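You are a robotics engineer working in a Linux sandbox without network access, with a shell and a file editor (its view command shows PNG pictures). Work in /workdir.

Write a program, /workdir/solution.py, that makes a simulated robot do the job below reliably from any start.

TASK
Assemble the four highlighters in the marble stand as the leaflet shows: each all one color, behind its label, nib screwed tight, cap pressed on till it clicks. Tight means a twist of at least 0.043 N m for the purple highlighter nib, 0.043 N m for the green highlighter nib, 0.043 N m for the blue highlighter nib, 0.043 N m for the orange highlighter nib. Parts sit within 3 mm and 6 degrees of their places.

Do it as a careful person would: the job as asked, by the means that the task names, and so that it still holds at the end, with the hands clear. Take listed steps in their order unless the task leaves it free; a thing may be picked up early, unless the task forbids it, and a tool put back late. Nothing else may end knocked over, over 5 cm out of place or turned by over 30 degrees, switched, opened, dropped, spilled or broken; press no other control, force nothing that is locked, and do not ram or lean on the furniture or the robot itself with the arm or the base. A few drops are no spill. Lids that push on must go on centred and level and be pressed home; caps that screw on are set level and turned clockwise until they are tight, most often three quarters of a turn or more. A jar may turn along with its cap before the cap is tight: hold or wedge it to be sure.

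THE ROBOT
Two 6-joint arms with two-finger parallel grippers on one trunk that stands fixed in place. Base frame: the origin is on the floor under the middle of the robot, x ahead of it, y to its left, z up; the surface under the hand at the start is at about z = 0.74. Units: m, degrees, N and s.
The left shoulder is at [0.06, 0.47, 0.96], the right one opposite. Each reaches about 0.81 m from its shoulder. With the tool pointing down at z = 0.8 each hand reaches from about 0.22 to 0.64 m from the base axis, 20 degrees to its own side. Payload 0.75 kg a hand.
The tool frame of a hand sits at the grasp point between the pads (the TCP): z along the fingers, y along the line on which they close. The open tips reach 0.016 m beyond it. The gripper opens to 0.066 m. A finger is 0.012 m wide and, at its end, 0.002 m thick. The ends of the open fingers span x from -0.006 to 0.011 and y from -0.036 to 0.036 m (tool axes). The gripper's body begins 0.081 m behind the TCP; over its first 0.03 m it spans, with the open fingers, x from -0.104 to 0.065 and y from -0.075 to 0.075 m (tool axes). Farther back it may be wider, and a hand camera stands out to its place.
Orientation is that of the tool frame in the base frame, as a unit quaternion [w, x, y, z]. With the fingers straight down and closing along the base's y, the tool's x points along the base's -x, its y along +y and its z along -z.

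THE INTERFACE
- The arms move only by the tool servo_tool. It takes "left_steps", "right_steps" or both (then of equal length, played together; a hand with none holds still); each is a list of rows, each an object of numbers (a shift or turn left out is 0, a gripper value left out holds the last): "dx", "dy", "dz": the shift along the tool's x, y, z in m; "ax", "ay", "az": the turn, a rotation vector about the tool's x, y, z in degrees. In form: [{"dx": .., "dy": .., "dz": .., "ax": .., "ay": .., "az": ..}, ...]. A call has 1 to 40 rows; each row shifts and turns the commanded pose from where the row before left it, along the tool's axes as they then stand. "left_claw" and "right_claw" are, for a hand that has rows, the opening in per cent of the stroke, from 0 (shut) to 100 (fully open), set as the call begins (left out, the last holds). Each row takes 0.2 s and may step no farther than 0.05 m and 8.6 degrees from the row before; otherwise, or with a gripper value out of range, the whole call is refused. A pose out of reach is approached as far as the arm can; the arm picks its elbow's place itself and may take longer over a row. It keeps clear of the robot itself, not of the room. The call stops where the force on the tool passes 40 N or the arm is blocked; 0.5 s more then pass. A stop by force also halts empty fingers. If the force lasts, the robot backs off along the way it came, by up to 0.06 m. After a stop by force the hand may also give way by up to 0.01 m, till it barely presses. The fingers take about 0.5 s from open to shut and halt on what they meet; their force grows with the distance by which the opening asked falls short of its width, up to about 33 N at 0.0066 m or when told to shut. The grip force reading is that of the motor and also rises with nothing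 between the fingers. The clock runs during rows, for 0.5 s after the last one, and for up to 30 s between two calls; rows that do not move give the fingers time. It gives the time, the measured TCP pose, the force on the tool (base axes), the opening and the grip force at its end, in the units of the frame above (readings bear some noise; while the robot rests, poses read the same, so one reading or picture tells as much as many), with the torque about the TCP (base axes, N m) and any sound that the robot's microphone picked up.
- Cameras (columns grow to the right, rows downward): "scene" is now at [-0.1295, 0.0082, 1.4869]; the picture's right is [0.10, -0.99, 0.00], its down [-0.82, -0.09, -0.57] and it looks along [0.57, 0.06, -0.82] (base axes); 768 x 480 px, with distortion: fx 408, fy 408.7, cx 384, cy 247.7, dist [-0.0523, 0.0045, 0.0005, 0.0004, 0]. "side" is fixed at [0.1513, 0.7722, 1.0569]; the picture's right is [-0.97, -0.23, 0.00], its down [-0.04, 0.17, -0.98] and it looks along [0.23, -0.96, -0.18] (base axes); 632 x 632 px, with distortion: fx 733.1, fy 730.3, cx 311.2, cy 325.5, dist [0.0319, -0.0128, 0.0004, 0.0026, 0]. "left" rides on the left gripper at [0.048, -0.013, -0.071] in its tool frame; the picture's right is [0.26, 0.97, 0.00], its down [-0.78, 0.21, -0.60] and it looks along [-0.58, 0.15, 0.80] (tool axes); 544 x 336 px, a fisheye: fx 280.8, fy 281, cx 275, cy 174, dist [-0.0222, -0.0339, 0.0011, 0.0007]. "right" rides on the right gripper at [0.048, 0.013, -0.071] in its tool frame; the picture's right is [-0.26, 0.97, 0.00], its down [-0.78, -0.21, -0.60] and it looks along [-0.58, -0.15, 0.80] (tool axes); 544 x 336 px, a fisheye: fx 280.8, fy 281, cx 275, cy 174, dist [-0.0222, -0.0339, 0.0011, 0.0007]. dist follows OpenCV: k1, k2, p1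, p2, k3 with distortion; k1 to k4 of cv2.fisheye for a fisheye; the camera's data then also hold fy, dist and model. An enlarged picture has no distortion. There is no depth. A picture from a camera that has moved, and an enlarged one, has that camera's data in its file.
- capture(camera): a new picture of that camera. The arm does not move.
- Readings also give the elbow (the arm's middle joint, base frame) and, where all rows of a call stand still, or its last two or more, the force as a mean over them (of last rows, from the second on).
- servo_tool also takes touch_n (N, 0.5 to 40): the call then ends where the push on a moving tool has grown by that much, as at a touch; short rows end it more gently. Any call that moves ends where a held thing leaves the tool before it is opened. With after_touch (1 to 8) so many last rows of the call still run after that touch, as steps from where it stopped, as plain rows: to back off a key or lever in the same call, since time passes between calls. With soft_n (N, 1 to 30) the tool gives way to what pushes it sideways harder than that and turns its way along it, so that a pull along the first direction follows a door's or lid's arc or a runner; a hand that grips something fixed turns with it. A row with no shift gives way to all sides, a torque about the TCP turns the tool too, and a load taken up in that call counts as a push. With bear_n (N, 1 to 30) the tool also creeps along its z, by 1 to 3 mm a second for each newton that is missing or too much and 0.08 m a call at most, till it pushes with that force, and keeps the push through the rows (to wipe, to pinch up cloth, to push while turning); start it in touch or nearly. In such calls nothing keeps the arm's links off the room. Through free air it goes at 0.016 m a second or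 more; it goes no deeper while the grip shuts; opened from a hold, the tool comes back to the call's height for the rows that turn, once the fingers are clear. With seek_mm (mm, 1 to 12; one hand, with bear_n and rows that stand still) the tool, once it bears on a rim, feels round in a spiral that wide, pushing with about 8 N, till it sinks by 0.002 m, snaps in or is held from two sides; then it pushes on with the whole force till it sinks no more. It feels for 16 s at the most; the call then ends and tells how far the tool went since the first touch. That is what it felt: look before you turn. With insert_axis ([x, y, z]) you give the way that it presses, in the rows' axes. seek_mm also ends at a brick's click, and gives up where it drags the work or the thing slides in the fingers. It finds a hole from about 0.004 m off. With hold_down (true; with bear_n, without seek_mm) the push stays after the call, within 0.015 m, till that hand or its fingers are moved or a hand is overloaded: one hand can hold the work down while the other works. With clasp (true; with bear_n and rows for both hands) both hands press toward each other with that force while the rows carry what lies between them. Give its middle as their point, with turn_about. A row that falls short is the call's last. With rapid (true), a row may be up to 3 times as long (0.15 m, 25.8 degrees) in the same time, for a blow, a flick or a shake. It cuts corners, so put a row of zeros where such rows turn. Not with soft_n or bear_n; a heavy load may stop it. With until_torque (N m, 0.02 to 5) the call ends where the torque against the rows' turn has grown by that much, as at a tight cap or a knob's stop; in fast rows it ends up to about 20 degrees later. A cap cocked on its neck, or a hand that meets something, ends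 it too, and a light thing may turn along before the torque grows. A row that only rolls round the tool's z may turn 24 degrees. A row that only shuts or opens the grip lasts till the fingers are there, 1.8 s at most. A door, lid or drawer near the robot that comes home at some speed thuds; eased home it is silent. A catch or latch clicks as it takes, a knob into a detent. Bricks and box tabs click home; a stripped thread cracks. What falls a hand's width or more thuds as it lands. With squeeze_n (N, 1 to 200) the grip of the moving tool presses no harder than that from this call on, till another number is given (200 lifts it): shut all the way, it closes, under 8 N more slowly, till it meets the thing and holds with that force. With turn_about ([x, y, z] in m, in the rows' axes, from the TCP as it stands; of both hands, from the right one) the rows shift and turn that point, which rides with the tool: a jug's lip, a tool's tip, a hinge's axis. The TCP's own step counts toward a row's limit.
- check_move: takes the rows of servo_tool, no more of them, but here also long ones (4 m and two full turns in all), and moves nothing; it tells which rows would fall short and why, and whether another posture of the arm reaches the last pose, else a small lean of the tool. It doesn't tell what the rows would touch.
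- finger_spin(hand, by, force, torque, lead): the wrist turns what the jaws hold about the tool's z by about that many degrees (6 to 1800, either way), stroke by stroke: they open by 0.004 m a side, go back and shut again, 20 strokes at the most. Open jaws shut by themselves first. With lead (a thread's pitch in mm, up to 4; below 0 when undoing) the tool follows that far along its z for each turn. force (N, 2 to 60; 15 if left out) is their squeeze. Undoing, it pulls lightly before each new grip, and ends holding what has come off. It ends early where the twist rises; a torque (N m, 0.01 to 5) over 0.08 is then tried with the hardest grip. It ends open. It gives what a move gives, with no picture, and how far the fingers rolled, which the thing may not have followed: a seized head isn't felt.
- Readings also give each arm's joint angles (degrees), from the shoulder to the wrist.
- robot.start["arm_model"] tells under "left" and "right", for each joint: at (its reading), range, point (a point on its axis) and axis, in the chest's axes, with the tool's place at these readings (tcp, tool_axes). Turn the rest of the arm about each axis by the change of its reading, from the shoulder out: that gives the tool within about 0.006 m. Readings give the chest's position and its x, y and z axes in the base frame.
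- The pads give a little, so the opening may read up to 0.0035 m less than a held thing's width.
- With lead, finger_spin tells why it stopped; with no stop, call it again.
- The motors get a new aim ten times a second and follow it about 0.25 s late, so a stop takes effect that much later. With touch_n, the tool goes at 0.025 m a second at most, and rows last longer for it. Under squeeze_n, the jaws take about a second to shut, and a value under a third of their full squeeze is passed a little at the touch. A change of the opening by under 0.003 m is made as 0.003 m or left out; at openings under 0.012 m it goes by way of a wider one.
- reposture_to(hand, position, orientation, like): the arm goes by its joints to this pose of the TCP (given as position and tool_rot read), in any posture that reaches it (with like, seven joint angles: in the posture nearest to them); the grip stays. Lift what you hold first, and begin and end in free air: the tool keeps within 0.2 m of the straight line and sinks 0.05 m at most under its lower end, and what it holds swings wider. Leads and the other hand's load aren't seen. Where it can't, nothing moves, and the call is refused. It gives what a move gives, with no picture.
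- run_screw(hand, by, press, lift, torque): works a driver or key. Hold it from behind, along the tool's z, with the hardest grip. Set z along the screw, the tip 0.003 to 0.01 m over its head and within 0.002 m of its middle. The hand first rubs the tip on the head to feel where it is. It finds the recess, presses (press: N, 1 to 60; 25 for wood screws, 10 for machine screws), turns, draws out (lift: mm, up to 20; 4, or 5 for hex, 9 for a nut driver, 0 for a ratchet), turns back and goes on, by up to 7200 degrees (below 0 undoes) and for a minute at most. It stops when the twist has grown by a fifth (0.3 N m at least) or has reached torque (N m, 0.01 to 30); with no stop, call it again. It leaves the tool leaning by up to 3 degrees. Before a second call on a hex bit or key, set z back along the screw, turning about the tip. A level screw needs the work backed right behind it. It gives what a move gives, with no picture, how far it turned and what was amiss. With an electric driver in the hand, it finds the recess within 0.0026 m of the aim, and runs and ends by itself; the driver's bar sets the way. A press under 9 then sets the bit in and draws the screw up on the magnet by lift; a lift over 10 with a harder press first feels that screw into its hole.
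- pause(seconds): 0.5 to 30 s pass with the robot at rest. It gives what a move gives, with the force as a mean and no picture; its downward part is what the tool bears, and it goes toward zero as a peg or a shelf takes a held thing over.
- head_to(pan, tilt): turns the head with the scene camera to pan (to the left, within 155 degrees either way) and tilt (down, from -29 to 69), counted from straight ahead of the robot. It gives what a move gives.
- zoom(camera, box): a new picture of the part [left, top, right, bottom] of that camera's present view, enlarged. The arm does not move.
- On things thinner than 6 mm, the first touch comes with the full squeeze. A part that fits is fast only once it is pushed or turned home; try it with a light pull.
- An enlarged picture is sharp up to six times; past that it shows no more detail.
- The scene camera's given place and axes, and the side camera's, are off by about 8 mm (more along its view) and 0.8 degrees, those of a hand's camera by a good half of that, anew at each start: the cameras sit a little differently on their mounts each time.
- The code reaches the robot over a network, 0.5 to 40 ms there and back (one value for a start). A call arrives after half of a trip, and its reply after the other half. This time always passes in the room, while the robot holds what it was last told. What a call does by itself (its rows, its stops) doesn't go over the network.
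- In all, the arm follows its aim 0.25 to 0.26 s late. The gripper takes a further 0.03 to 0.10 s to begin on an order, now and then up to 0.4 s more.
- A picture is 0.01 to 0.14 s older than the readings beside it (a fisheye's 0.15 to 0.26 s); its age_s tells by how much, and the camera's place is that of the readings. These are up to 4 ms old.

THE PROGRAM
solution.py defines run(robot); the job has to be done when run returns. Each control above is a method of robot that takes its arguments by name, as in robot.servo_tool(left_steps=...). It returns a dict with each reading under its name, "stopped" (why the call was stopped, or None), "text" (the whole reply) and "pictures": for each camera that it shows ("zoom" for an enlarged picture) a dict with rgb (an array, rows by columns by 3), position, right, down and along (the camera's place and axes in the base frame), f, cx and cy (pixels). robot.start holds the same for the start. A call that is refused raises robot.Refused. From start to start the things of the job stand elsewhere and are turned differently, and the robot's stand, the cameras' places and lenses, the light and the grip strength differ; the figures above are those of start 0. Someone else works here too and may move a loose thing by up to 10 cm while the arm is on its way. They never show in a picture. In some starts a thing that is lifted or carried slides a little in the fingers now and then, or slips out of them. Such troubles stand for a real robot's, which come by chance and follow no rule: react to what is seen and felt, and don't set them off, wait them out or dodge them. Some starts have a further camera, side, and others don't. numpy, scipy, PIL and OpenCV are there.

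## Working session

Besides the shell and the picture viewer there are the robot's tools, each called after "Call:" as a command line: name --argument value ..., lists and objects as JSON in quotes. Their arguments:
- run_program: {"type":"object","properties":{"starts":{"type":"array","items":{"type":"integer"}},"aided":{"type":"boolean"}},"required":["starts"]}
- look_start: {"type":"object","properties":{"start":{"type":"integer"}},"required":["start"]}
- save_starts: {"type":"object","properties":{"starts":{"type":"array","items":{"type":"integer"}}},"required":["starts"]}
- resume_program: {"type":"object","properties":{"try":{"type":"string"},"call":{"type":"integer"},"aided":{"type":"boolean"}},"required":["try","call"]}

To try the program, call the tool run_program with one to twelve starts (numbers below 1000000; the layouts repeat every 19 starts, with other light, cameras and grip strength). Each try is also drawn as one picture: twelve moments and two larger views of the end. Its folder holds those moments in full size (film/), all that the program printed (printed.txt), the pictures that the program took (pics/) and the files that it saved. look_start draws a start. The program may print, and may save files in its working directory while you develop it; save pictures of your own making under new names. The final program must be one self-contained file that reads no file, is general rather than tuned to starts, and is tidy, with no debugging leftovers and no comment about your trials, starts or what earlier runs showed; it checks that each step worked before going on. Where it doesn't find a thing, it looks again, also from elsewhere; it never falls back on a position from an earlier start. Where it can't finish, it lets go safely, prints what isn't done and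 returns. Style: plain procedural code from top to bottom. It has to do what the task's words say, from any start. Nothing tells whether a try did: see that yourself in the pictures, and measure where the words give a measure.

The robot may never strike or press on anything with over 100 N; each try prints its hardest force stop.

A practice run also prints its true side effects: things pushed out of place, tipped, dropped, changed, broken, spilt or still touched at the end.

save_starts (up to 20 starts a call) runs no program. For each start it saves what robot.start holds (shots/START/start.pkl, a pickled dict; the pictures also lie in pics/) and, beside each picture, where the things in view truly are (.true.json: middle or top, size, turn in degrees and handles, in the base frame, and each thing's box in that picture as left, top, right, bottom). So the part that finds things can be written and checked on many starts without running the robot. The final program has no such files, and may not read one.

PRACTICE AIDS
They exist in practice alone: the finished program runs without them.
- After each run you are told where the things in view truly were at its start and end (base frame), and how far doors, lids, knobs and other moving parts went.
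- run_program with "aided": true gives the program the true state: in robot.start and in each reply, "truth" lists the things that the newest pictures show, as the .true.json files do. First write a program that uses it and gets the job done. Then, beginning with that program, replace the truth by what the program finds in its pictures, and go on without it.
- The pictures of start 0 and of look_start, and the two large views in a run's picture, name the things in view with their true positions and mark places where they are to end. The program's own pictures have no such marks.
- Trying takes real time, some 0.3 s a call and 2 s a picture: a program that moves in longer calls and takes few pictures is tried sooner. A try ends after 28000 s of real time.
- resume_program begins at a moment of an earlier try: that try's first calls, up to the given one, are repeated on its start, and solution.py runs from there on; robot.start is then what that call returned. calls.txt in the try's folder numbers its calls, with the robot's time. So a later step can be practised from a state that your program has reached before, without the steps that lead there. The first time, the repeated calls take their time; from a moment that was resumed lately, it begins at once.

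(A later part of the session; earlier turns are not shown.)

Call:
run_program --starts '[38,42,43,44,46,48,51,53]'

```text
start 38: the program ran to its end; ended at 1287 s after 883 calls; force stops 0; side effects: none; picture: runs/031_start38/film.png
truly, at the start (base frame, m): marble desk stand middle [0.507, -0.034, 0.758], turned -101.0 degrees; purple highlighter barrel middle [0.335, -0.151, 0.783], turned 5.0 degrees; purple ink cartridge middle [0.384, 0.018, 0.782], turned -90.0 degrees; green highlighter barrel middle [0.506, 0.211, 0.783], turned -115.0 degrees; green ink cartridge middle [0.384, -0.066, 0.782], turned -90.0 degrees; blue highlighter barrel middle [0.524, 0.107, 0.783], turned 180.0 degrees; blue ink cartridge middle [0.385, 0.06, 0.782], turned -90.0 degrees; orange highlighter barrel middle [0.346, 0.162, 0.783], turned -140.0 degrees; orange ink cartridge middle [0.384, -0.024, 0.782], turned -90.0 degrees; purple highlighter nib middle [0.457, -0.187, 0.761], turned -85.0 degrees; purple barrel cap middle [0.581, -0.304, 0.764], turned -99.0 degrees; green highlighter nib middle [0.407, -0.22, 0.749], turned -67.0 degrees; green barrel cap middle [0.302, -0.271, 0.764], turned -105.0 degrees; blue highlighter nib middle [0.397, -0.135, 0.761], turned -108.0 degrees; blue barrel cap middle [0.404, -0.304, 0.764], turned -53.0 degrees; orange highlighter nib middle [0.461, -0.257, 0.761], turned -91.0 degrees
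truly, at the end (base frame, m): marble desk stand middle [0.507, -0.034, 0.758], turned -101.0 degrees; purple highlighter barrel middle [0.535, 0.04, 0.791], turned -11.0 degrees; purple ink cartridge middle [0.535, 0.04, 0.811], turned -45.0 degrees; green highlighter barrel middle [0.526, -0.011, 0.791], turned 170.0 degrees; green ink cartridge middle [0.526, -0.012, 0.811], turned -153.0 degrees; blue highlighter barrel middle [0.516, -0.062, 0.791], turned -101.0 degrees; blue ink cartridge middle [0.516, -0.063, 0.811], turned -97.0 degrees; orange highlighter barrel middle [0.506, -0.113, 0.791], turned -101.0 degrees; orange ink cartridge middle [0.506, -0.113, 0.811], turned -67.0 degrees; purple highlighter nib middle [0.535, 0.04, 0.847], turned -134.0 degrees; purple barrel cap middle [0.535, 0.04, 0.85], turned -139.0 degrees; green highlighter nib middle [0.526, -0.011, 0.847], turned 68.0 degrees; green barrel cap middle [0.526, -0.011, 0.85], turned -170.0 degrees; blue highlighter nib middle [0.516, -0.062, 0.847], turned -143.0 degrees; blue barrel cap middle [0.516, -0.062, 0.85], turned -103.0 degrees; orange highlighter nib middle [0.506, -0.113, 0.847], turned -29.0 degrees
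Trouble: the green barrel is not where it was
All four highlighters are assembled.

start 42: the program ran to its end; ended at 1427 s after 930 calls; force stops 0; side effects: none; picture: runs/031_start42/film.png
truly, at the start (base frame, m): marble desk stand middle [0.573, 0.071, 0.758], turned -82.0 degrees; purple highlighter barrel middle [0.325, 0.104, 0.783], turned 75.0 degrees; purple ink cartridge middle [0.478, 0.061, 0.782], turned -89.0 degrees; green highlighter barrel middle [0.399, 0.166, 0.783], turned 131.0 degrees; green ink cartridge middle [0.48, -0.023, 0.782], turned -89.0 degrees; blue highlighter barrel middle [0.547, 0.271, 0.783], turned 85.0 degrees; blue ink cartridge middle [0.477, 0.103, 0.782], turned -89.0 degrees; orange highlighter barrel middle [0.448, 0.342, 0.783], turned -2.0 degrees; orange ink cartridge middle [0.479, 0.019, 0.782], turned -89.0 degrees; purple highlighter nib middle [0.478, -0.084, 0.761], turned -125.0 degrees; purple barrel cap middle [0.611, -0.231, 0.751], turned -30.0 degrees; green highlighter nib middle [0.608, -0.096, 0.749], turned -161.0 degrees; green barrel cap middle [0.42, -0.231, 0.764], turned -72.0 degrees; blue highlighter nib middle [0.409, -0.08, 0.761], turned -113.0 degrees; blue barrel cap middle [0.46, -0.181, 0.764], turned -90.0 degrees; orange highlighter nib middle [0.529, -0.096, 0.749], turned 90.0 degrees
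truly, at the end (base frame, m): marble desk stand middle [0.573, 0.071, 0.758], turned -82.0 degrees; purple highlighter barrel middle [0.576, 0.151, 0.791], turned 98.0 degrees; purple ink cartridge middle [0.576, 0.151, 0.811], turned -44.0 degrees; green highlighter barrel middle [0.584, 0.099, 0.791], turned -172.0 degrees; green ink cartridge middle [0.584, 0.098, 0.811], turned -25.0 degrees; blue highlighter barrel middle [0.591, 0.048, 0.791], turned 8.0 degrees; blue ink cartridge middle [0.591, 0.047, 0.811], turned -64.0 degrees; orange highlighter barrel middle [0.598, -0.004, 0.791], turned -83.0 degrees; orange ink cartridge middle [0.598, -0.003, 0.811], turned -8.0 degrees; purple highlighter nib middle [0.576, 0.151, 0.847], turned -89.0 degrees; purple barrel cap middle [0.34, 0.041, 0.751], turned -89.0 degrees; green highlighter nib middle [0.584, 0.099, 0.847], turned -54.0 degrees; green barrel cap middle [0.584, 0.099, 0.85], turned 166.0 degrees; blue highlighter nib middle [0.591, 0.048, 0.847], turned -38.0 degrees; blue barrel cap middle [0.591, 0.048, 0.85], turned -12.0 degrees; orange highlighter nib middle [0.598, -0.004, 0.853], turned -76.0 degrees
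Trouble: the orange barrel is not where it was
Trouble: the orange barrel is not where it was
Trouble: the orange barrel is not where it was
Trouble: the orange barrel is not where it was
Trouble: the orange barrel is not where it was
Trouble: the orange barrel is not where it was
Trouble: the purple cap did not go over the nib
Not done: the orange nib, the purple cap, the orange cap

start 43: the program ran to its end; ended at 1300 s after 862 calls; force stops 0; side effects: none; picture: runs/031_start43/film.png
truly, at the start (base frame, m): marble desk stand middle [0.505, 0.023, 0.758], turned -80.0 degrees; purple highlighter barrel middle [0.365, 0.011, 0.783], turned -127.0 degrees; purple ink cartridge middle [0.345, 0.153, 0.782], turned -99.0 degrees; green highlighter barrel middle [0.28, 0.019, 0.783], turned -79.0 degrees; green ink cartridge middle [0.332, 0.07, 0.782], turned -99.0 degrees; blue highlighter barrel middle [0.428, 0.359, 0.783], turned -31.0 degrees; blue ink cartridge middle [0.351, 0.195, 0.782], turned -99.0 degrees; orange highlighter barrel middle [0.471, 0.315, 0.783], turned 98.0 degrees; orange ink cartridge middle [0.338, 0.112, 0.782], turned -99.0 degrees; purple highlighter nib middle [0.422, -0.141, 0.749], turned -79.0 degrees; purple barrel cap middle [0.489, -0.235, 0.764], turned -80.0 degrees; green highlighter nib middle [0.549, -0.129, 0.761], turned -100.0 degrees; green barrel cap middle [0.36, -0.178, 0.751], turned 116.0 degrees; blue highlighter nib middle [0.49, -0.185, 0.749], turned -158.0 degrees; blue barrel cap middle [0.423, -0.231, 0.764], turned -89.0 degrees; orange highlighter nib middle [0.305, -0.114, 0.761], turned -117.0 degrees
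truly, at the end (base frame, m): marble desk stand middle [0.505, 0.023, 0.758], turned -80.0 degrees; purple highlighter barrel middle [0.506, 0.103, 0.791], turned -170.0 degrees; purple ink cartridge middle [0.506, 0.103, 0.811], turned -27.0 degrees; green highlighter barrel middle [0.514, 0.051, 0.791], turned -170.0 degrees; green ink cartridge middle [0.514, 0.051, 0.811], turned -166.0 degrees; blue highlighter barrel middle [0.524, 0.0, 0.791], turned -170.0 degrees; blue ink cartridge middle [0.524, 0.001, 0.811], turned 158.0 degrees; orange highlighter barrel middle [0.532, -0.051, 0.791], turned 10.0 degrees; orange ink cartridge middle [0.532, -0.051, 0.811], turned -120.0 degrees; purple highlighter nib middle [0.506, 0.103, 0.847], turned 47.0 degrees; purple barrel cap middle [0.506, 0.103, 0.85], turned -170.0 degrees; green highlighter nib middle [0.515, 0.051, 0.847], turned -127.0 degrees; green barrel cap middle [0.515, 0.051, 0.85], turned -165.0 degrees; blue highlighter nib middle [0.524, 0.0, 0.847], turned -148.0 degrees; blue barrel cap middle [0.524, 0.0, 0.85], turned -14.0 degrees; orange highlighter nib middle [0.532, -0.051, 0.847], turned 141.0 degrees
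All four highlighters are assembled.

start 44: the program ran to its end; ended at 1212 s after 817 calls; force stops 0; side effects: none; picture: runs/031_start44/film.png
truly, at the start (base frame, m): marble desk stand middle [0.549, 0.154, 0.758], turned 105.0 degrees; purple highlighter barrel middle [0.375, 0.272, 0.783], turned 101.0 degrees; purple ink cartridge middle [0.401, 0.163, 0.782], turned -91.0 degrees; green highlighter barrel middle [0.373, 0.337, 0.783], turned 97.0 degrees; green ink cartridge middle [0.399, 0.079, 0.782], turned -91.0 degrees; blue highlighter barrel middle [0.597, 0.346, 0.783], turned 166.0 degrees; blue ink cartridge middle [0.402, 0.205, 0.782], turned -91.0 degrees; orange highlighter barrel middle [0.338, 0.203, 0.783], turned -109.0 degrees; orange ink cartridge middle [0.4, 0.121, 0.782], turned -91.0 degrees; purple highlighter nib middle [0.416, -0.038, 0.761], turned -124.0 degrees; purple barrel cap middle [0.617, -0.132, 0.764], turned -118.0 degrees; green highlighter nib middle [0.595, -0.039, 0.761], turned -113.0 degrees; green barrel cap middle [0.52, -0.014, 0.764], turned -115.0 degrees; blue highlighter nib middle [0.595, 0.008, 0.761], turned -72.0 degrees; blue barrel cap middle [0.435, -0.173, 0.764], turned -104.0 degrees; orange highlighter nib middle [0.364, -0.001, 0.749], turned -63.0 degrees
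truly, at the end (base frame, m): marble desk stand middle [0.549, 0.154, 0.758], turned 105.0 degrees; purple highlighter barrel middle [0.556, 0.075, 0.791], turned 105.0 degrees; purple ink cartridge middle [0.556, 0.075, 0.811], turned -25.0 degrees; green highlighter barrel middle [0.543, 0.125, 0.791], turned 105.0 degrees; green ink cartridge middle [0.543, 0.125, 0.811], turned -71.0 degrees; blue highlighter barrel middle [0.529, 0.175, 0.791], turned 105.0 degrees; blue ink cartridge middle [0.53, 0.175, 0.811], turned -65.0 degrees; orange highlighter barrel middle [0.516, 0.226, 0.791], turned 15.0 degrees; orange ink cartridge middle [0.516, 0.225, 0.811], turned -49.0 degrees; purple highlighter nib middle [0.556, 0.075, 0.847], turned -102.0 degrees; purple barrel cap middle [0.556, 0.075, 0.85], turned -69.0 degrees; green highlighter nib middle [0.543, 0.125, 0.847], turned -77.0 degrees; green barrel cap middle [0.543, 0.125, 0.85], turned -157.0 degrees; blue highlighter nib middle [0.529, 0.175, 0.847], turned -163.0 degrees; blue barrel cap middle [0.529, 0.175, 0.85], turned -75.0 degrees; orange highlighter nib middle [0.516, 0.226, 0.847], turned 69.0 degrees
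All four highlighters are assembled.

start 46: the program ran to its end; ended at 1215 s after 799 calls; force stops 0; side effects: none; picture: runs/031_start46/film.png
truly, at the start (base frame, m): marble desk stand middle [0.495, 0.014, 0.758], turned -92.0 degrees; purple highlighter barrel middle [0.387, -0.008, 0.783], turned -173.0 degrees; purple ink cartridge middle [0.397, 0.143, 0.782], turned -95.0 degrees; green highlighter barrel middle [0.472, 0.261, 0.783], turned 67.0 degrees; green ink cartridge middle [0.39, 0.059, 0.782], turned -95.0 degrees; blue highlighter barrel middle [0.521, 0.217, 0.783], turned 142.0 degrees; blue ink cartridge middle [0.4, 0.185, 0.782], turned -95.0 degrees; orange highlighter barrel middle [0.305, 0.053, 0.783], turned 153.0 degrees; orange ink cartridge middle [0.393, 0.101, 0.782], turned -95.0 degrees; purple highlighter nib middle [0.31, -0.027, 0.761], turned -116.0 degrees; purple barrel cap middle [0.537, -0.196, 0.751], turned -26.0 degrees; green highlighter nib middle [0.395, -0.081, 0.761], turned -70.0 degrees; green barrel cap middle [0.298, -0.087, 0.764], turned -59.0 degrees; blue highlighter nib middle [0.459, -0.125, 0.761], turned -121.0 degrees; blue barrel cap middle [0.423, -0.168, 0.764], turned -101.0 degrees; orange highlighter nib middle [0.378, -0.136, 0.761], turned -76.0 degrees
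truly, at the end (base frame, m): marble desk stand middle [0.495, 0.014, 0.758], turned -92.0 degrees; purple highlighter barrel middle [0.511, 0.092, 0.791], turned 178.0 degrees; purple ink cartridge middle [0.511, 0.091, 0.811], turned -60.0 degrees; green highlighter barrel middle [0.509, 0.04, 0.791], turned 178.0 degrees; green ink cartridge middle [0.51, 0.04, 0.811], turned 115.0 degrees; blue highlighter barrel middle [0.508, -0.012, 0.791], turned 88.0 degrees; blue ink cartridge middle [0.508, -0.012, 0.811], turned -40.0 degrees; orange highlighter barrel middle [0.507, -0.064, 0.791], turned 88.0 degrees; orange ink cartridge middle [0.507, -0.064, 0.811], turned -81.0 degrees; purple highlighter nib middle [0.511, 0.092, 0.847], turned -110.0 degrees; purple barrel cap middle [0.511, 0.092, 0.85], turned 86.0 degrees; green highlighter nib middle [0.509, 0.04, 0.847], turned -64.0 degrees; green barrel cap middle [0.509, 0.04, 0.85], turned -77.0 degrees; blue highlighter nib middle [0.508, -0.012, 0.847], turned -176.0 degrees; blue barrel cap middle [0.508, -0.012, 0.85], turned 25.0 degrees; orange highlighter nib middle [0.507, -0.064, 0.847], turned -26.0 degrees
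All four highlighters are assembled.

start 48: the program ran to its end; ended at 1360 s after 861 calls; force stops 0; side effects: none; picture: runs/031_start48/film.png
truly, at the start (base frame, m): marble desk stand middle [0.508, 0.105, 0.758], turned -102.0 degrees; purple highlighter barrel middle [0.358, 0.298, 0.783], turned 98.0 degrees; purple ink cartridge middle [0.378, 0.172, 0.782], turned -104.0 degrees; green highlighter barrel middle [0.427, 0.35, 0.783], turned 155.0 degrees; green ink cartridge middle [0.357, 0.09, 0.782], turned -104.0 degrees; blue highlighter barrel middle [0.555, 0.259, 0.783], turned -81.0 degrees; blue ink cartridge middle [0.388, 0.213, 0.782], turned -104.0 degrees; orange highlighter barrel middle [0.299, 0.003, 0.783], turned 76.0 degrees; orange ink cartridge middle [0.367, 0.131, 0.782], turned -104.0 degrees; purple highlighter nib middle [0.409, -0.056, 0.761], turned -101.0 degrees; purple barrel cap middle [0.563, -0.16, 0.764], turned -90.0 degrees; green highlighter nib middle [0.381, 0.02, 0.749], turned 170.0 degrees; green barrel cap middle [0.319, -0.138, 0.751], turned 91.0 degrees; blue highlighter nib middle [0.548, -0.108, 0.749], turned -76.0 degrees; blue barrel cap middle [0.472, -0.19, 0.751], turned 165.0 degrees; orange highlighter nib middle [0.472, -0.059, 0.761], turned -119.0 degrees
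truly, at the end (base frame, m): marble desk stand middle [0.508, 0.105, 0.758], turned -102.0 degrees; purple highlighter barrel middle [0.538, 0.178, 0.791], turned 168.0 degrees; purple ink cartridge middle [0.537, 0.179, 0.811], turned -145.0 degrees; green highlighter barrel middle [0.527, 0.128, 0.791], turned -12.0 degrees; green ink cartridge middle [0.527, 0.128, 0.811], turned -50.0 degrees; blue highlighter barrel middle [0.517, 0.077, 0.791], turned 168.0 degrees; blue ink cartridge middle [0.517, 0.077, 0.811], turned -35.0 degrees; orange highlighter barrel middle [0.507, 0.026, 0.791], turned 168.0 degrees; orange ink cartridge middle [0.506, 0.026, 0.811], turned -21.0 degrees; purple highlighter nib middle [0.538, 0.178, 0.847], turned -68.0 degrees; purple barrel cap middle [0.538, 0.178, 0.85], turned -46.0 degrees; green highlighter nib middle [0.527, 0.128, 0.847], turned -169.0 degrees; green barrel cap middle [0.527, 0.128, 0.85], turned 180.0 degrees; blue highlighter nib middle [0.517, 0.077, 0.847], turned -115.0 degrees; blue barrel cap middle [0.517, 0.077, 0.85], turned 104.0 degrees; orange highlighter nib middle [0.507, 0.026, 0.847], turned -101.0 degrees
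Trouble: the blue cap did not go over the nib
All four highlighters are assembled.

start 51: the program ran to its end; ended at 1125 s after 748 calls; force stops 0; side effects: none; picture: runs/031_start51/film.png
truly, at the start (base frame, m): marble desk stand middle [0.454, -0.027, 0.758], turned -95.0 degrees; purple highlighter barrel middle [0.431, 0.129, 0.783], turned 93.0 degrees; purple ink cartridge middle [0.326, -0.081, 0.782], turned -86.0 degrees; green highlighter barrel middle [0.358, 0.161, 0.783], turned -135.0 degrees; green ink cartridge middle [0.331, -0.165, 0.782], turned -86.0 degrees; blue highlighter barrel middle [0.301, 0.076, 0.783], turned -67.0 degrees; blue ink cartridge middle [0.323, -0.039, 0.782], turned -86.0 degrees; orange highlighter barrel middle [0.292, -0.224, 0.783], turned -167.0 degrees; orange ink cartridge middle [0.328, -0.123, 0.782], turned -86.0 degrees; purple highlighter nib middle [0.419, -0.205, 0.761], turned -90.0 degrees; purple barrel cap middle [0.518, -0.28, 0.764], turned -103.0 degrees; green highlighter nib middle [0.546, -0.134, 0.761], turned -63.0 degrees; green barrel cap middle [0.352, -0.267, 0.764], turned -64.0 degrees; blue highlighter nib middle [0.53, -0.237, 0.749], turned 10.0 degrees; blue barrel cap middle [0.43, -0.299, 0.764], turned -85.0 degrees; orange highlighter nib middle [0.359, -0.219, 0.761], turned -67.0 degrees
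truly, at the end (base frame, m): marble desk stand middle [0.453, -0.027, 0.758], turned -95.0 degrees; purple highlighter barrel middle [0.474, 0.049, 0.791], turned 85.0 degrees; purple ink cartridge middle [0.473, 0.05, 0.811], turned -91.0 degrees; green highlighter barrel middle [0.469, -0.002, 0.791], turned -5.0 degrees; green ink cartridge middle [0.469, -0.002, 0.811], turned -156.0 degrees; blue highlighter barrel middle [0.465, -0.054, 0.791], turned -5.0 degrees; blue ink cartridge middle [0.465, -0.054, 0.811], turned -97.0 degrees; orange highlighter barrel middle [0.461, -0.106, 0.791], turned 175.0 degrees; orange ink cartridge middle [0.461, -0.106, 0.811], turned -129.0 degrees; purple highlighter nib middle [0.474, 0.049, 0.847], turned 11.0 degrees; purple barrel cap middle [0.474, 0.049, 0.85], turned -66.0 degrees; green highlighter nib middle [0.469, -0.002, 0.847], turned -81.0 degrees; green barrel cap middle [0.469, -0.002, 0.85], turned 57.0 degrees; blue highlighter nib middle [0.465, -0.054, 0.847], turned -128.0 degrees; blue barrel cap middle [0.465, -0.054, 0.85], turned 5.0 degrees; orange highlighter nib middle [0.461, -0.106, 0.847], turned 32.0 degrees
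All four highlighters are assembled.

start 53: the program ran to its end; ended at 1522 s after 950 calls; force stops 0; side effects: none; picture: runs/031_start53/film.png
truly, at the start (base frame, m): marble desk stand middle [0.482, 0.088, 0.758], turned -101.0 degrees; purple highlighter barrel middle [0.282, 0.021, 0.783], turned 132.0 degrees; purple ink cartridge middle [0.339, 0.1, 0.782], turned -91.0 degrees; green highlighter barrel middle [0.367, -0.053, 0.783], turned 91.0 degrees; green ink cartridge middle [0.336, 0.016, 0.782], turned -91.0 degrees; blue highlighter barrel middle [0.393, 0.221, 0.783], turned -4.0 degrees; blue ink cartridge middle [0.34, 0.142, 0.782], turned -91.0 degrees; orange highlighter barrel middle [0.302, 0.321, 0.783], turned 112.0 degrees; orange ink cartridge middle [0.338, 0.058, 0.782], turned -91.0 degrees; purple highlighter nib middle [0.428, -0.081, 0.761], turned -104.0 degrees; purple barrel cap middle [0.528, -0.194, 0.764], turned -60.0 degrees; green highlighter nib middle [0.529, -0.108, 0.749], turned -57.0 degrees; green barrel cap middle [0.367, -0.229, 0.764], turned -90.0 degrees; blue highlighter nib middle [0.473, -0.137, 0.761], turned -72.0 degrees; blue barrel cap middle [0.392, -0.172, 0.764], turned -95.0 degrees; orange highlighter nib middle [0.335, -0.151, 0.761], turned -67.0 degrees
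truly, at the end (base frame, m): marble desk stand middle [0.482, 0.088, 0.758], turned -101.0 degrees; purple highlighter barrel middle [0.51, 0.162, 0.791], turned 169.0 degrees; purple ink cartridge middle [0.511, 0.161, 0.811], turned -55.0 degrees; green highlighter barrel middle [0.5, 0.111, 0.791], turned 79.0 degrees; green ink cartridge middle [0.5, 0.111, 0.811], turned -90.0 degrees; blue highlighter barrel middle [0.49, 0.06, 0.791], turned -11.0 degrees; blue ink cartridge middle [0.49, 0.059, 0.811], turned -67.0 degrees; orange highlighter barrel middle [0.48, 0.009, 0.791], turned -12.0 degrees; orange ink cartridge middle [0.48, 0.009, 0.811], turned -108.0 degrees; purple highlighter nib middle [0.51, 0.162, 0.847], turned -156.0 degrees; purple barrel cap middle [0.51, 0.162, 0.85], turned -24.0 degrees; green highlighter nib middle [0.5, 0.111, 0.847], turned -117.0 degrees; green barrel cap middle [0.5, 0.111, 0.85], turned -58.0 degrees; blue highlighter nib middle [0.49, 0.06, 0.847], turned -85.0 degrees; blue barrel cap middle [0.49, 0.06, 0.85], turned 23.0 degrees; orange highlighter nib middle [0.48, 0.009, 0.847], turned 26.0 degrees
Trouble: the orange cap did not go over the nib
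Trouble: the orange cap did not go over the nib
Trouble: the orange cap did not go over the nib
All four highlighters are assembled.
```

```bash
cd /workdir; ls; ls runs | tail -30; wc -l src/*; cat /tmp/mon.txt | tail -5
```

```text
__pycache__
dev
pics
runs
shots
solution.py
src
start0
view
024_start27
024_start28
024_start29
024_start30
024_start31
024_start32
024_start35
024_start37
025_start20
025_start24
025_start25
025_start26
026_start20
027_start20
027_start24
027_start25
027_start26
028_start20
028_start24
028_start25
028_start26
030_start25
031_start38
031_start42
031_start43
031_start44
031_start46
031_start48
031_start51
031_start53
  189 src/10_core.py
  145 src/20_move.py
  107 src/30_cam.py
  185 src/40_cal.py
  164 src/50_parts.py
  158 src/60_plan.py
  195 src/65_survey.py
  188 src/70_act.py
  282 src/75_fit.py
   58 src/80_main.py
 1671 total
Mem:            3984         332        3510          13         376        3652
  RSS %CPU COMMAND
13408  0.4 /process_api --firecracker-init --addr 0.0.0.0:2024 --max-ws-buffer-size 32768 --block-lo
 5008  0.0 bash /dev/fd/3
```

```bash
cd /workdir; cat src/10_core.py src/20_move.py src/30_cam.py
```

```text
from types import SimpleNamespace

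import cv2
import numpy as np
from scipy.ndimage import binary_dilation, binary_fill_holes, binary_opening, distance_transform_edt, gaussian_filter1d, label
from scipy.optimize import least_squares
from scipy.spatial.transform import Rotation

MM = 0.001
UP = np.array([0.0, 0.0, 1.0])
HANDS = ("left", "right")
OTHER = {"left": "right", "right": "left"}
SIDE = {"left": 1.0, "right": -1.0}

S = SimpleNamespace()  # all that the program knows about the robot and the table


class Part:
    """A barrel, cartridge, nib or cap. Its pose is that of its lower end, and None while it is held or lost."""

    def __init__(self, kind, colour, pose=None, **more):
        self.kind, self.colour, self.pose = kind, colour, pose
        self.placed = self.done = self.either_way = self.clicked = False
        self.attempts = self.failed = self.turned = 0
        vars(self).update(more)

    def __str__(self):
        return f"the {self.colour} {self.kind}"


class Trouble(Exception):
    """A step did not work out; the caller looks again and retries."""


def attempt(step, *arguments):
    """Runs a step and tells whether it worked."""
    try:
        step(*arguments)
    except (Trouble, ArithmeticError, LookupError, ValueError, cv2.error) as trouble:
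        print("Trouble:", trouble)
        log("TROUBLE", trouble, "" if isinstance(trouble, Trouble) else __import__("traceback").format_exc())
        return False
    return True


# ---------------------------------------------------------------- geometry

def unit(v):
    return v / np.maximum(np.linalg.norm(v, axis=-1, keepdims=True), 1e-12)


def wrap(degrees):
    return (degrees + 180.0) % 360.0 - 180.0


def shift(*xyz):
    xyz = np.asarray(xyz[0] if len(xyz) == 1 else xyz, float)
    pose = np.tile(np.eye(4), xyz.shape[:-1] + (1, 1))
    pose[..., :3, 3] = xyz
    return pose


def raised(pose, height):
    return shift(0, 0, height) @ pose


def turn(axis, degrees):
    angle = np.radians(np.asarray(degrees, float))
    i, j = {"x": (1, 2), "y": (2, 0), "z": (0, 1)}[axis]
    pose = np.tile(np.eye(4), angle.shape + (1, 1))
    pose[..., i, i] = pose[..., j, j] = np.cos(angle)
    pose[..., j, i] = np.sin(angle)
    pose[..., i, j] = -np.sin(angle)
    return pose


def twist(six):
    """The pose made of a shift in m and a rotation vector in radians."""
    pose = shift(six[:3])
    pose[:3, :3] = cv2.Rodrigues(np.array(six[3:6], float))[0]
    return pose


def untwist(pose):
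    return np.r_[pose[:3, 3], Rotation.from_matrix(pose[:3, :3]).as_rotvec()]


def inv(pose):
    return np.linalg.inv(pose)


def apply(pose, points):
    return np.asarray(points) @ np.swapaxes(pose[..., :3, :3], -1, -2) + (pose[:3, 3] if pose.ndim == 2 else pose[..., None, :3, 3])


def heading(v):
    return np.degrees(np.arctan2(v[..., 1], v[..., 0]))


def angle_between(a, b):
    return np.degrees(np.arccos(np.clip((unit(a) * unit(b)).sum(-1), -1, 1)))


def pointing(azimuth, tilt):
    """Tool orientation: fingers down, then swung out by tilt toward the azimuth, closing level."""
    return turn("z", azimuth) @ turn("y", 180.0 - np.asarray(tilt, float))


def blend(a, b, share):
    step = untwist(inv(a) @ b)
    return a @ twist(step * share)


# ---------------------------------------------------------------- the arms

SHOULDER = {hand: np.array([0.06, 0.47 * SIDE[hand], 0.96]) for hand in HANDS}
JOINT_SIGN = {"left": np.array([-1, 1, 1, -1, 1, -1.0]), "right": np.ones(6)}
UPPER_ARM = np.array([0.05955, 0.0, 0.3])
FOREARM = 0.3
WRIST_TO_TCP = 0.1997
JOINT_LOW = np.array([-170, -95, 32, -150, 14, -165.0])
JOINT_HIGH = np.array([170, 68, 165, 150, 120, 165.0])
STROKE = 0.0661


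def elbow_pose(hand, q):
    return shift(SHOULDER[hand]) @ turn("z", q[..., 0]) @ turn("y", q[..., 1]) @ shift(UPPER_ARM)


def forward(hand, q):
    wrist = elbow_pose(hand, q) @ turn("y", q[..., 2]) @ shift(0, 0, FOREARM)
    return wrist @ turn("z", q[..., 3]) @ turn("y", q[..., 4]) @ turn("z", q[..., 5]) @ shift(0, 0, WRIST_TO_TCP)


def inverse(hand, pose):
    wrist = pose[..., :3, 3] - WRIST_TO_TCP * pose[..., :3, 2] - SHOULDER[hand]
    upper = np.linalg.norm(UPPER_ARM)
    crook = np.arctan2(UPPER_ARM[0], UPPER_ARM[2])
    bend = np.arccos(np.clip(((wrist ** 2).sum(-1) - upper ** 2 - FOREARM ** 2) / (2 * upper * FOREARM), -1, 1))
    lean = np.arctan2(np.hypot(wrist[..., 0], wrist[..., 1]), wrist[..., 2])
    lean = lean - np.arctan2(FOREARM * np.sin(bend), upper + FOREARM * np.cos(bend))
    rest = turn("y", -np.degrees(lean + bend)) @ turn("z", -heading(wrist)) @ pose
    return np.degrees(np.stack([np.radians(heading(wrist)), lean - crook, bend + crook,
                                np.arctan2(rest[..., 1, 2], rest[..., 0, 2]),
                                np.arccos(np.clip(rest[..., 2, 2], -1, 1)),
                                np.arctan2(rest[..., 2, 1], -rest[..., 2, 0])], -1))


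def slack(hand, pose):
    """Degrees left to the nearest joint limit, stretched elbow or straight wrist; below 0 is out of reach."""
    q = inverse(hand, pose) - S.offset[hand]
    return (np.minimum(q - JOINT_LOW, JOINT_HIGH - q) * [1, 2.5, 1, 1, 1, 1]).min(-1)  # the shoulder's degrees go far


def read_pose(hand):
    w, x, y, z = S.reading[hand + "_tool_rot"]
    pose = shift(S.reading[hand + "_position"])
    pose[:3, :3] = Rotation.from_quat([x, y, z, w]).as_matrix()
    return pose


def read_joints(hand):
    """The joint readings, sharpened with the finer readings of the elbow and the tool."""
    q = np.delete(S.reading[hand + "_joint angles"], 2) * JOINT_SIGN[hand]
    tried = q + np.vstack([np.zeros(6), 0.01 * np.eye(6)])
    tool = forward(hand, tried) - read_pose(hand)
    elbow = elbow_pose(hand, tried)[:, :3, 3] - S.reading[hand + "_elbow"]
    miss = np.c_[tool[:, :3, 3] / 1e-4, elbow / 1e-4, tool[:, :3, :3].reshape(7, 9) / 0.0015, (tried - q) / 0.04]
    return q - np.linalg.lstsq((miss[1:] - miss[0]).T / 0.01, miss[0], rcond=None)[0]


def tool(hand):
    """Where the tool truly is."""
    return forward(hand, read_joints(hand) + S.offset[hand])


def opening(hand):
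    return S.reading[hand + "_width"]


def call(name, **arguments):
    try:
        reply = getattr(S.robot, name)(**arguments)
    except S.robot.Refused as refusal:
        raise Trouble(f"{name} was refused: {refusal}")
    if "left_position" in reply:
        S.reading = reply
        S.heard += str(reply.get("heard") or "")
    return reply


# ---------------------------------------------------------------- moving

# Weight and friction hold each joint back from its command: by about LAG degrees, while it turns
# down (first row) or up (second row) in angle, plus LAG_PER_REACH for each metre that the arm is stretched out.
LAG = np.array([[-0.13, -0.5, -0.62, -0.1, -0.25, -0.1], [0.13, -0.33, 0.0, 0.25, 0.05, 0.1]])
LAG_PER_REACH = np.array([[0, -3.2, 0, 0, 0, 0], [0, 0, 0, 0, 0, 0]])


def usual_lag(hand, q, way=0.0):
    """way is -1 or 1 for each joint that turns down or up in angle, and 0 for one at ease."""
    down, up = LAG + LAG_PER_REACH * np.linalg.norm(forward(hand, q)[:2, 3] - SHOULDER[hand][:2])
    return (up + down + way * (up - down)) / 2


def send(commands, **options):
    """Plays commanded poses, one a row, for one hand or both."""
    count = max(len(poses) for poses in commands.values())
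    for first in range(0, count, 40):
        steps = {}
        for hand, poses in commands.items():
            rows = steps[hand + "_steps"] = []
            for i in range(first, min(first + 40, count)):
                step = untwist(inv(S.command[hand]) @ poses[min(i, len(poses) - 1)])
                row = np.r_[step[:3].round(4), np.degrees(step[3:]).round(2)]  # the robot takes shifts to 0.1 mm
                rows.append(dict(zip(("dx", "dy", "dz", "ax", "ay", "az"), row.tolist())))
                S.command[hand] = S.command[hand] @ twist(np.r_[row[:3], np.radians(row[3:])])
        reply = call("servo_tool", **steps, **options)
        short = "out of reach" in reply["text"]
        if reply["stopped"] or short:
            for hand in commands:
                take_over(hand)
            raise Trouble(reply["stopped"] or "a pose was out of reach")
    return reply


def take_over(hand):
    """Sets the commanded pose, which a stop leaves unknown, to where the arm is."""
    S.command[hand], S.way[hand] = read_pose(hand), np.zeros(6)
    pose = forward(hand, read_joints(hand) + usual_lag(hand, read_joints(hand)))
    x, y, z, w = Rotation.from_matrix(pose[:3, :3]).as_quat().tolist()
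    call("reposture_to", hand=hand, position=pose[:3, 3].tolist(), orientation=[w, x, y, z], like=list(S.reading[hand + "_joint angles"]))
    S.command[hand] = pose


def commands_for(hand, joints, trust=1.0):
    """Commanded poses that take the arm through these true joint angles. Near by, it goes on lagging as it does now."""
    at = start = read_joints(hand)
    unusual, aims = trust * (inverse(hand, S.command[hand]) - at - usual_lag(hand, at, S.way[hand])), []
    for q in np.asarray(joints) - S.offset[hand]:
        S.way[hand] = np.where(abs(q - at) > 0.03, np.sign(q - at), S.way[hand])
        at = np.where(abs(q - at) > 0.03, q, at)
        unusual = unusual * np.exp(-(abs(q - start).max() / 40) ** 4)
        aims.append(q + usual_lag(hand, q, S.way[hand]) + unusual)
    poses, last = [], S.command[hand]
    for pose in forward(hand, np.array(aims)):
        step = untwist(inv(last) @ pose)
        parts = int(max(np.linalg.norm(step[:3]) / 0.048, np.degrees(np.linalg.norm(step[3:])) / 8.3)) + 1
        poses += [blend(last, pose, (i + 1) / parts) for i in range(parts)]
        last = pose
    return poses


def joint_line(hand, start, end):
    a, b = inverse(hand, start), inverse(hand, end)
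    fine = forward(hand, np.linspace(a, b, 21))
    length = np.linalg.norm(np.diff(fine[:, :3, 3], axis=0), axis=1).max() * 20
    swing = angle_between(np.swapaxes(fine[1:, :3, :3], 1, 2), np.swapaxes(fine[:-1, :3, :3], 1, 2)).max() * 20
    count = int(max(length / 0.04, swing / 7.2, abs(b - a).max() / 9)) + 1
    return a + (b - a) * np.r_[np.arange(1, count) / count, 1 - 0.3 / count, 1][:, None]


def straight_line(hand, start, end, step):
    move = untwist(inv(start) @ end)
    count = int(max(np.linalg.norm(move[:3]) / step, np.degrees(np.linalg.norm(move[3:])) / 5)) + 1
    return inverse(hand, np.array([blend(start, end, (i + 1) / count) for i in range(count)]))


def swing_to(goals):
    """Takes one hand or both to poses through free air, joint by joint."""
    commands = {hand: commands_for(hand, joint_line(hand, tool(hand), pose)) for hand, pose in goals.items()}
    return send({hand: poses + poses[-1:] * 2 for hand, poses in commands.items()})


def glide(hand, pose, step=0.008, still=0, **options):
    poses = commands_for(hand, straight_line(hand, tool(hand), pose, step), trust=pose[2, 3] < tool(hand)[2, 3])
    return send({hand: poses + poses[-1:] * still}, **options)


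def missing(hand, pose, point):
    return apply(pose, point) - apply(tool(hand), point)


def nudge(hand, pose, point, **options):
    """One small step that brings a point of the tool to where it lies at this pose, sparing the joints as far as it can."""
    q = read_joints(hand) + S.offset[hand]
    tried = forward(hand, q + np.vstack([np.zeros(6), 0.01 * np.eye(6)]))
    miss = np.c_[(apply(tried, [point])[:, 0] - apply(pose, point)) / (0.2 * MM), (tried - pose)[:, :3, :3].reshape(7, 9) / 0.014]
    step = np.linalg.lstsq(np.r_[(miss[1:] - miss[0]).T / 0.01, 2 * np.eye(6)], np.r_[miss[0], np.zeros(6)], rcond=None)[0]
    send({hand: commands_for(hand, [q - step])}, **options)


def sink_to(hand, pose, point, tolerance=MM, tries=3):
    """Comes straight down to a pose in ever shorter steps, which keeps the shoulder's friction on one side."""
    height = np.inf
    for _ in range(12):
        miss = missing(hand, pose, point)
        before, height = height, -miss[2]
        if height < 1.2 * MM or height > before - 0.3 * MM:
            tries -= 1
            if height < 1.2 * MM and np.linalg.norm(miss[:2]) < tolerance or tries < 0:
                break
        if height > 0.016:
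            glide(hand, raised(pose, 0.008), 0.012)
        else:
            nudge(hand, raised(pose, min(max(height - 5 * MM, height / 3 - MM, 0), height - 0.3 * MM)), point)
    return missing(hand, pose, point)


def claw(hand, width):
    return {hand + "_claw": float(np.clip(100 * width / STROKE, 0, 100))}


def set_jaws(hand, width, **options):
    return send({hand: [S.command[hand]]}, **claw(hand, width), **options)


def park_pose(hand):
    return shift(0.30, 0.44 * SIDE[hand], 1.02) @ pointing(-8 * SIDE[hand], 0)


def begin(robot):
    S.robot, S.reading, S.heard = robot, robot.start, ""
    S.offset = {hand: np.zeros(6) for hand in HANDS}
    S.mount = {hand: np.eye(4) for hand in HANDS}
    S.command, S.way = {}, {}
    S.held = {hand: None for hand in HANDS}
    S.lens = {name: robot.start["pictures"][name] for name in HANDS + ("scene",)}
    S.seat = {hand: inv(read_pose(hand)) @ camera_pose(S.lens[hand]) for hand in HANDS}
    S.scene_error, S.stand = np.eye(4), None
    S.parts = {(kind, colour): Part(kind, colour) for kind in KINDS for colour in HUES}
    S.fixtures = np.full(ROOM_SHAPE, ROOMY, np.float32)
    for hand in HANDS:
        take_over(hand)


# ---------------------------------------------------------------- pictures

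HUES = {"purple": 270.0, "green": 130.0, "blue": 208.0, "orange": 26.0}
PALEST = {"purple": 0.15, "green": 0.32, "blue": 0.28, "orange": 0.32}


def camera_pose(picture):
    pose = shift(picture["position"])
    pose[:3, :3] = Rotation.from_matrix(np.array([picture["right"], picture["down"], picture["along"]]).T).as_matrix()
    return pose


def true_camera(view):
    if view.camera == "scene":
        return view.given @ S.scene_error
    return forward(view.camera, view.joints + S.offset[view.camera]) @ inv(forward(view.camera, view.joints)) @ view.given @ S.mount[view.camera]


def camera_now(camera):
    if camera == "scene":
        return camera_pose(S.lens["scene"]) @ S.scene_error
    return tool(camera) @ S.seat[camera] @ S.mount[camera]


def raw_pixels(camera, points):
    """Where points show in the camera's plain, distorted picture."""
    lens = S.lens[camera]
    local = apply(inv(camera_now(camera)), points)
    off_axis = np.arctan2(np.linalg.norm(local[:, :2], axis=1), local[:, 2])
    radius = off_axis if lens.get("model") == "fisheye" else np.tan(np.minimum(off_axis, 1.0))
    k = lens.get("dist", (0, 0))
    bent = np.minimum(radius, 1.2)
    radius = radius * (1 + k[0] * bent ** 2 + k[1] * bent ** 4)
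    return unit(local[:, :2]) * radius[:, None] * lens["f"] + [lens["cx"], lens["cy"]]


def look(camera, points, margin=10):
    """An enlarged picture that holds the points."""
    height, width = S.lens[camera]["rgb"].shape[:2]
    pixels = raw_pixels(camera, np.asarray(points))
    middle = (pixels.min(0) + pixels.max(0)) / 2
    half = np.maximum(np.ptp(pixels, axis=0) / 2 + margin, np.array([width, height]) / 12)
    low = np.clip(middle - half, 0, [width - 24, height - 24])
    high = np.clip(middle + half, low + 24, [width, height])
    picture = call("zoom", camera=camera, box=[int(v) for v in (*low, *high)])["pictures"]["zoom"]
    view = SimpleNamespace(camera=camera, given=camera_pose(picture), f=picture["f"], maps={},
                           centre=np.array([picture["cx"], picture["cy"]]), rgb=np.asarray(picture["rgb"], np.float32),
                           joints=read_joints(camera) if camera in HANDS else None)
    view.pose = true_camera(view)
    if camera in HANDS:
        view.tool, view.opening = view.pose @ inv(S.seat[camera] @ S.mount[camera]), opening(camera)
    return view


def project(view, points, pose=None):
    local = apply(inv(view.pose if pose is None else pose), points)
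    return local[..., :2] / np.maximum(local[..., 2:], 0.005) * view.f + view.centre


def on_level(view, pixels, height):
    rays = np.c_[(pixels - view.centre) / view.f, np.ones(len(pixels))] @ view.pose[:3, :3].T
    return view.pose[:3, 3] + rays * ((height - view.pose[2, 3]) / np.minimum(rays[:, 2:], -1e-6))


def likeness(view, colour):
    """For each pixel, from 0 to 1, how well it fits one of the four colours, black or white."""
    if colour not in view.maps:
        if "hsv" not in view.maps:
            view.maps["hsv"] = cv2.cvtColor(cv2.GaussianBlur(view.rgb, (0, 0), 0.8) / 255, cv2.COLOR_RGB2HSV)
        hue, saturation, value = np.moveaxis(view.maps["hsv"], -1, 0)
        if colour == "black":
            match = np.clip((0.30 - value) / 0.12, 0, 1) * np.clip((0.075 - saturation * value) / 0.04, 0, 1)
        elif colour == "white":
            match = np.clip((value - 0.3) / 0.15, 0, 1) * np.clip((0.3 - saturation) / 0.12, 0, 1)
        else:
            match = np.clip((30 - abs(wrap(hue - HUES[colour]))) / 12, 0, 1) * np.clip((saturation - PALEST[colour]) / 0.2, 0, 1)
            match *= np.clip(saturation * value / 0.08 - 0.5, 0, 1)
        view.maps[colour] = match.astype(np.float32)
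    return view.maps[colour]


def sample(image, pixels):
    pixels = np.asarray(pixels, np.float32)
    flat = pixels.reshape(-1, pixels.shape[-2], 2)
    values = cv2.remap(image, flat, None, cv2.INTER_LINEAR, borderMode=cv2.BORDER_REPLICATE)
    return values.reshape(pixels.shape[:-1] + image.shape[2:])


def in_picture(view, pixels, margin=4):
    return ((pixels > margin) & (pixels < np.array(view.rgb.shape[1::-1]) - 1 - margin)).all(-1)


def find_edges(view, colour, pixels, normals, reach):
    """Along each normal, the sharp edge where the colour ends, and whether there is one."""
    offsets = np.arange(-reach - 5, reach + 5.01, 0.5)
    lines = pixels[:, None] + normals[:, None] * offsets[:, None]
    match = gaussian_filter1d(sample(likeness(view, colour), lines), 2, axis=1)
    slope = np.linalg.norm(gaussian_filter1d(sample(view.rgb, lines) ** 2, 1.5, axis=1, order=1), axis=2)
    before, top, after = slope[:, 9:-11], slope[:, 10:-10], slope[:, 11:-9]
    drop = match[:, 4:-16] - match[:, 16:-4]
    score = drop * top ** 0.35 * ((top >= before) & (top > after)) * (1 - 0.3 * (offsets[10:-10] / reach) ** 2)
    best = np.arange(len(pixels)), score.argmax(1)
    between = 0.25 * (before - after)[best] / np.minimum(before - 2 * top + after, -1e-9)[best]
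    found = pixels + normals * (offsets[10:-10][best[1]] + np.clip(between, -0.5, 0.5))[:, None]
    return found, (score[best] > 0) & (drop[best] > 0.25) & in_picture(view, found)
```

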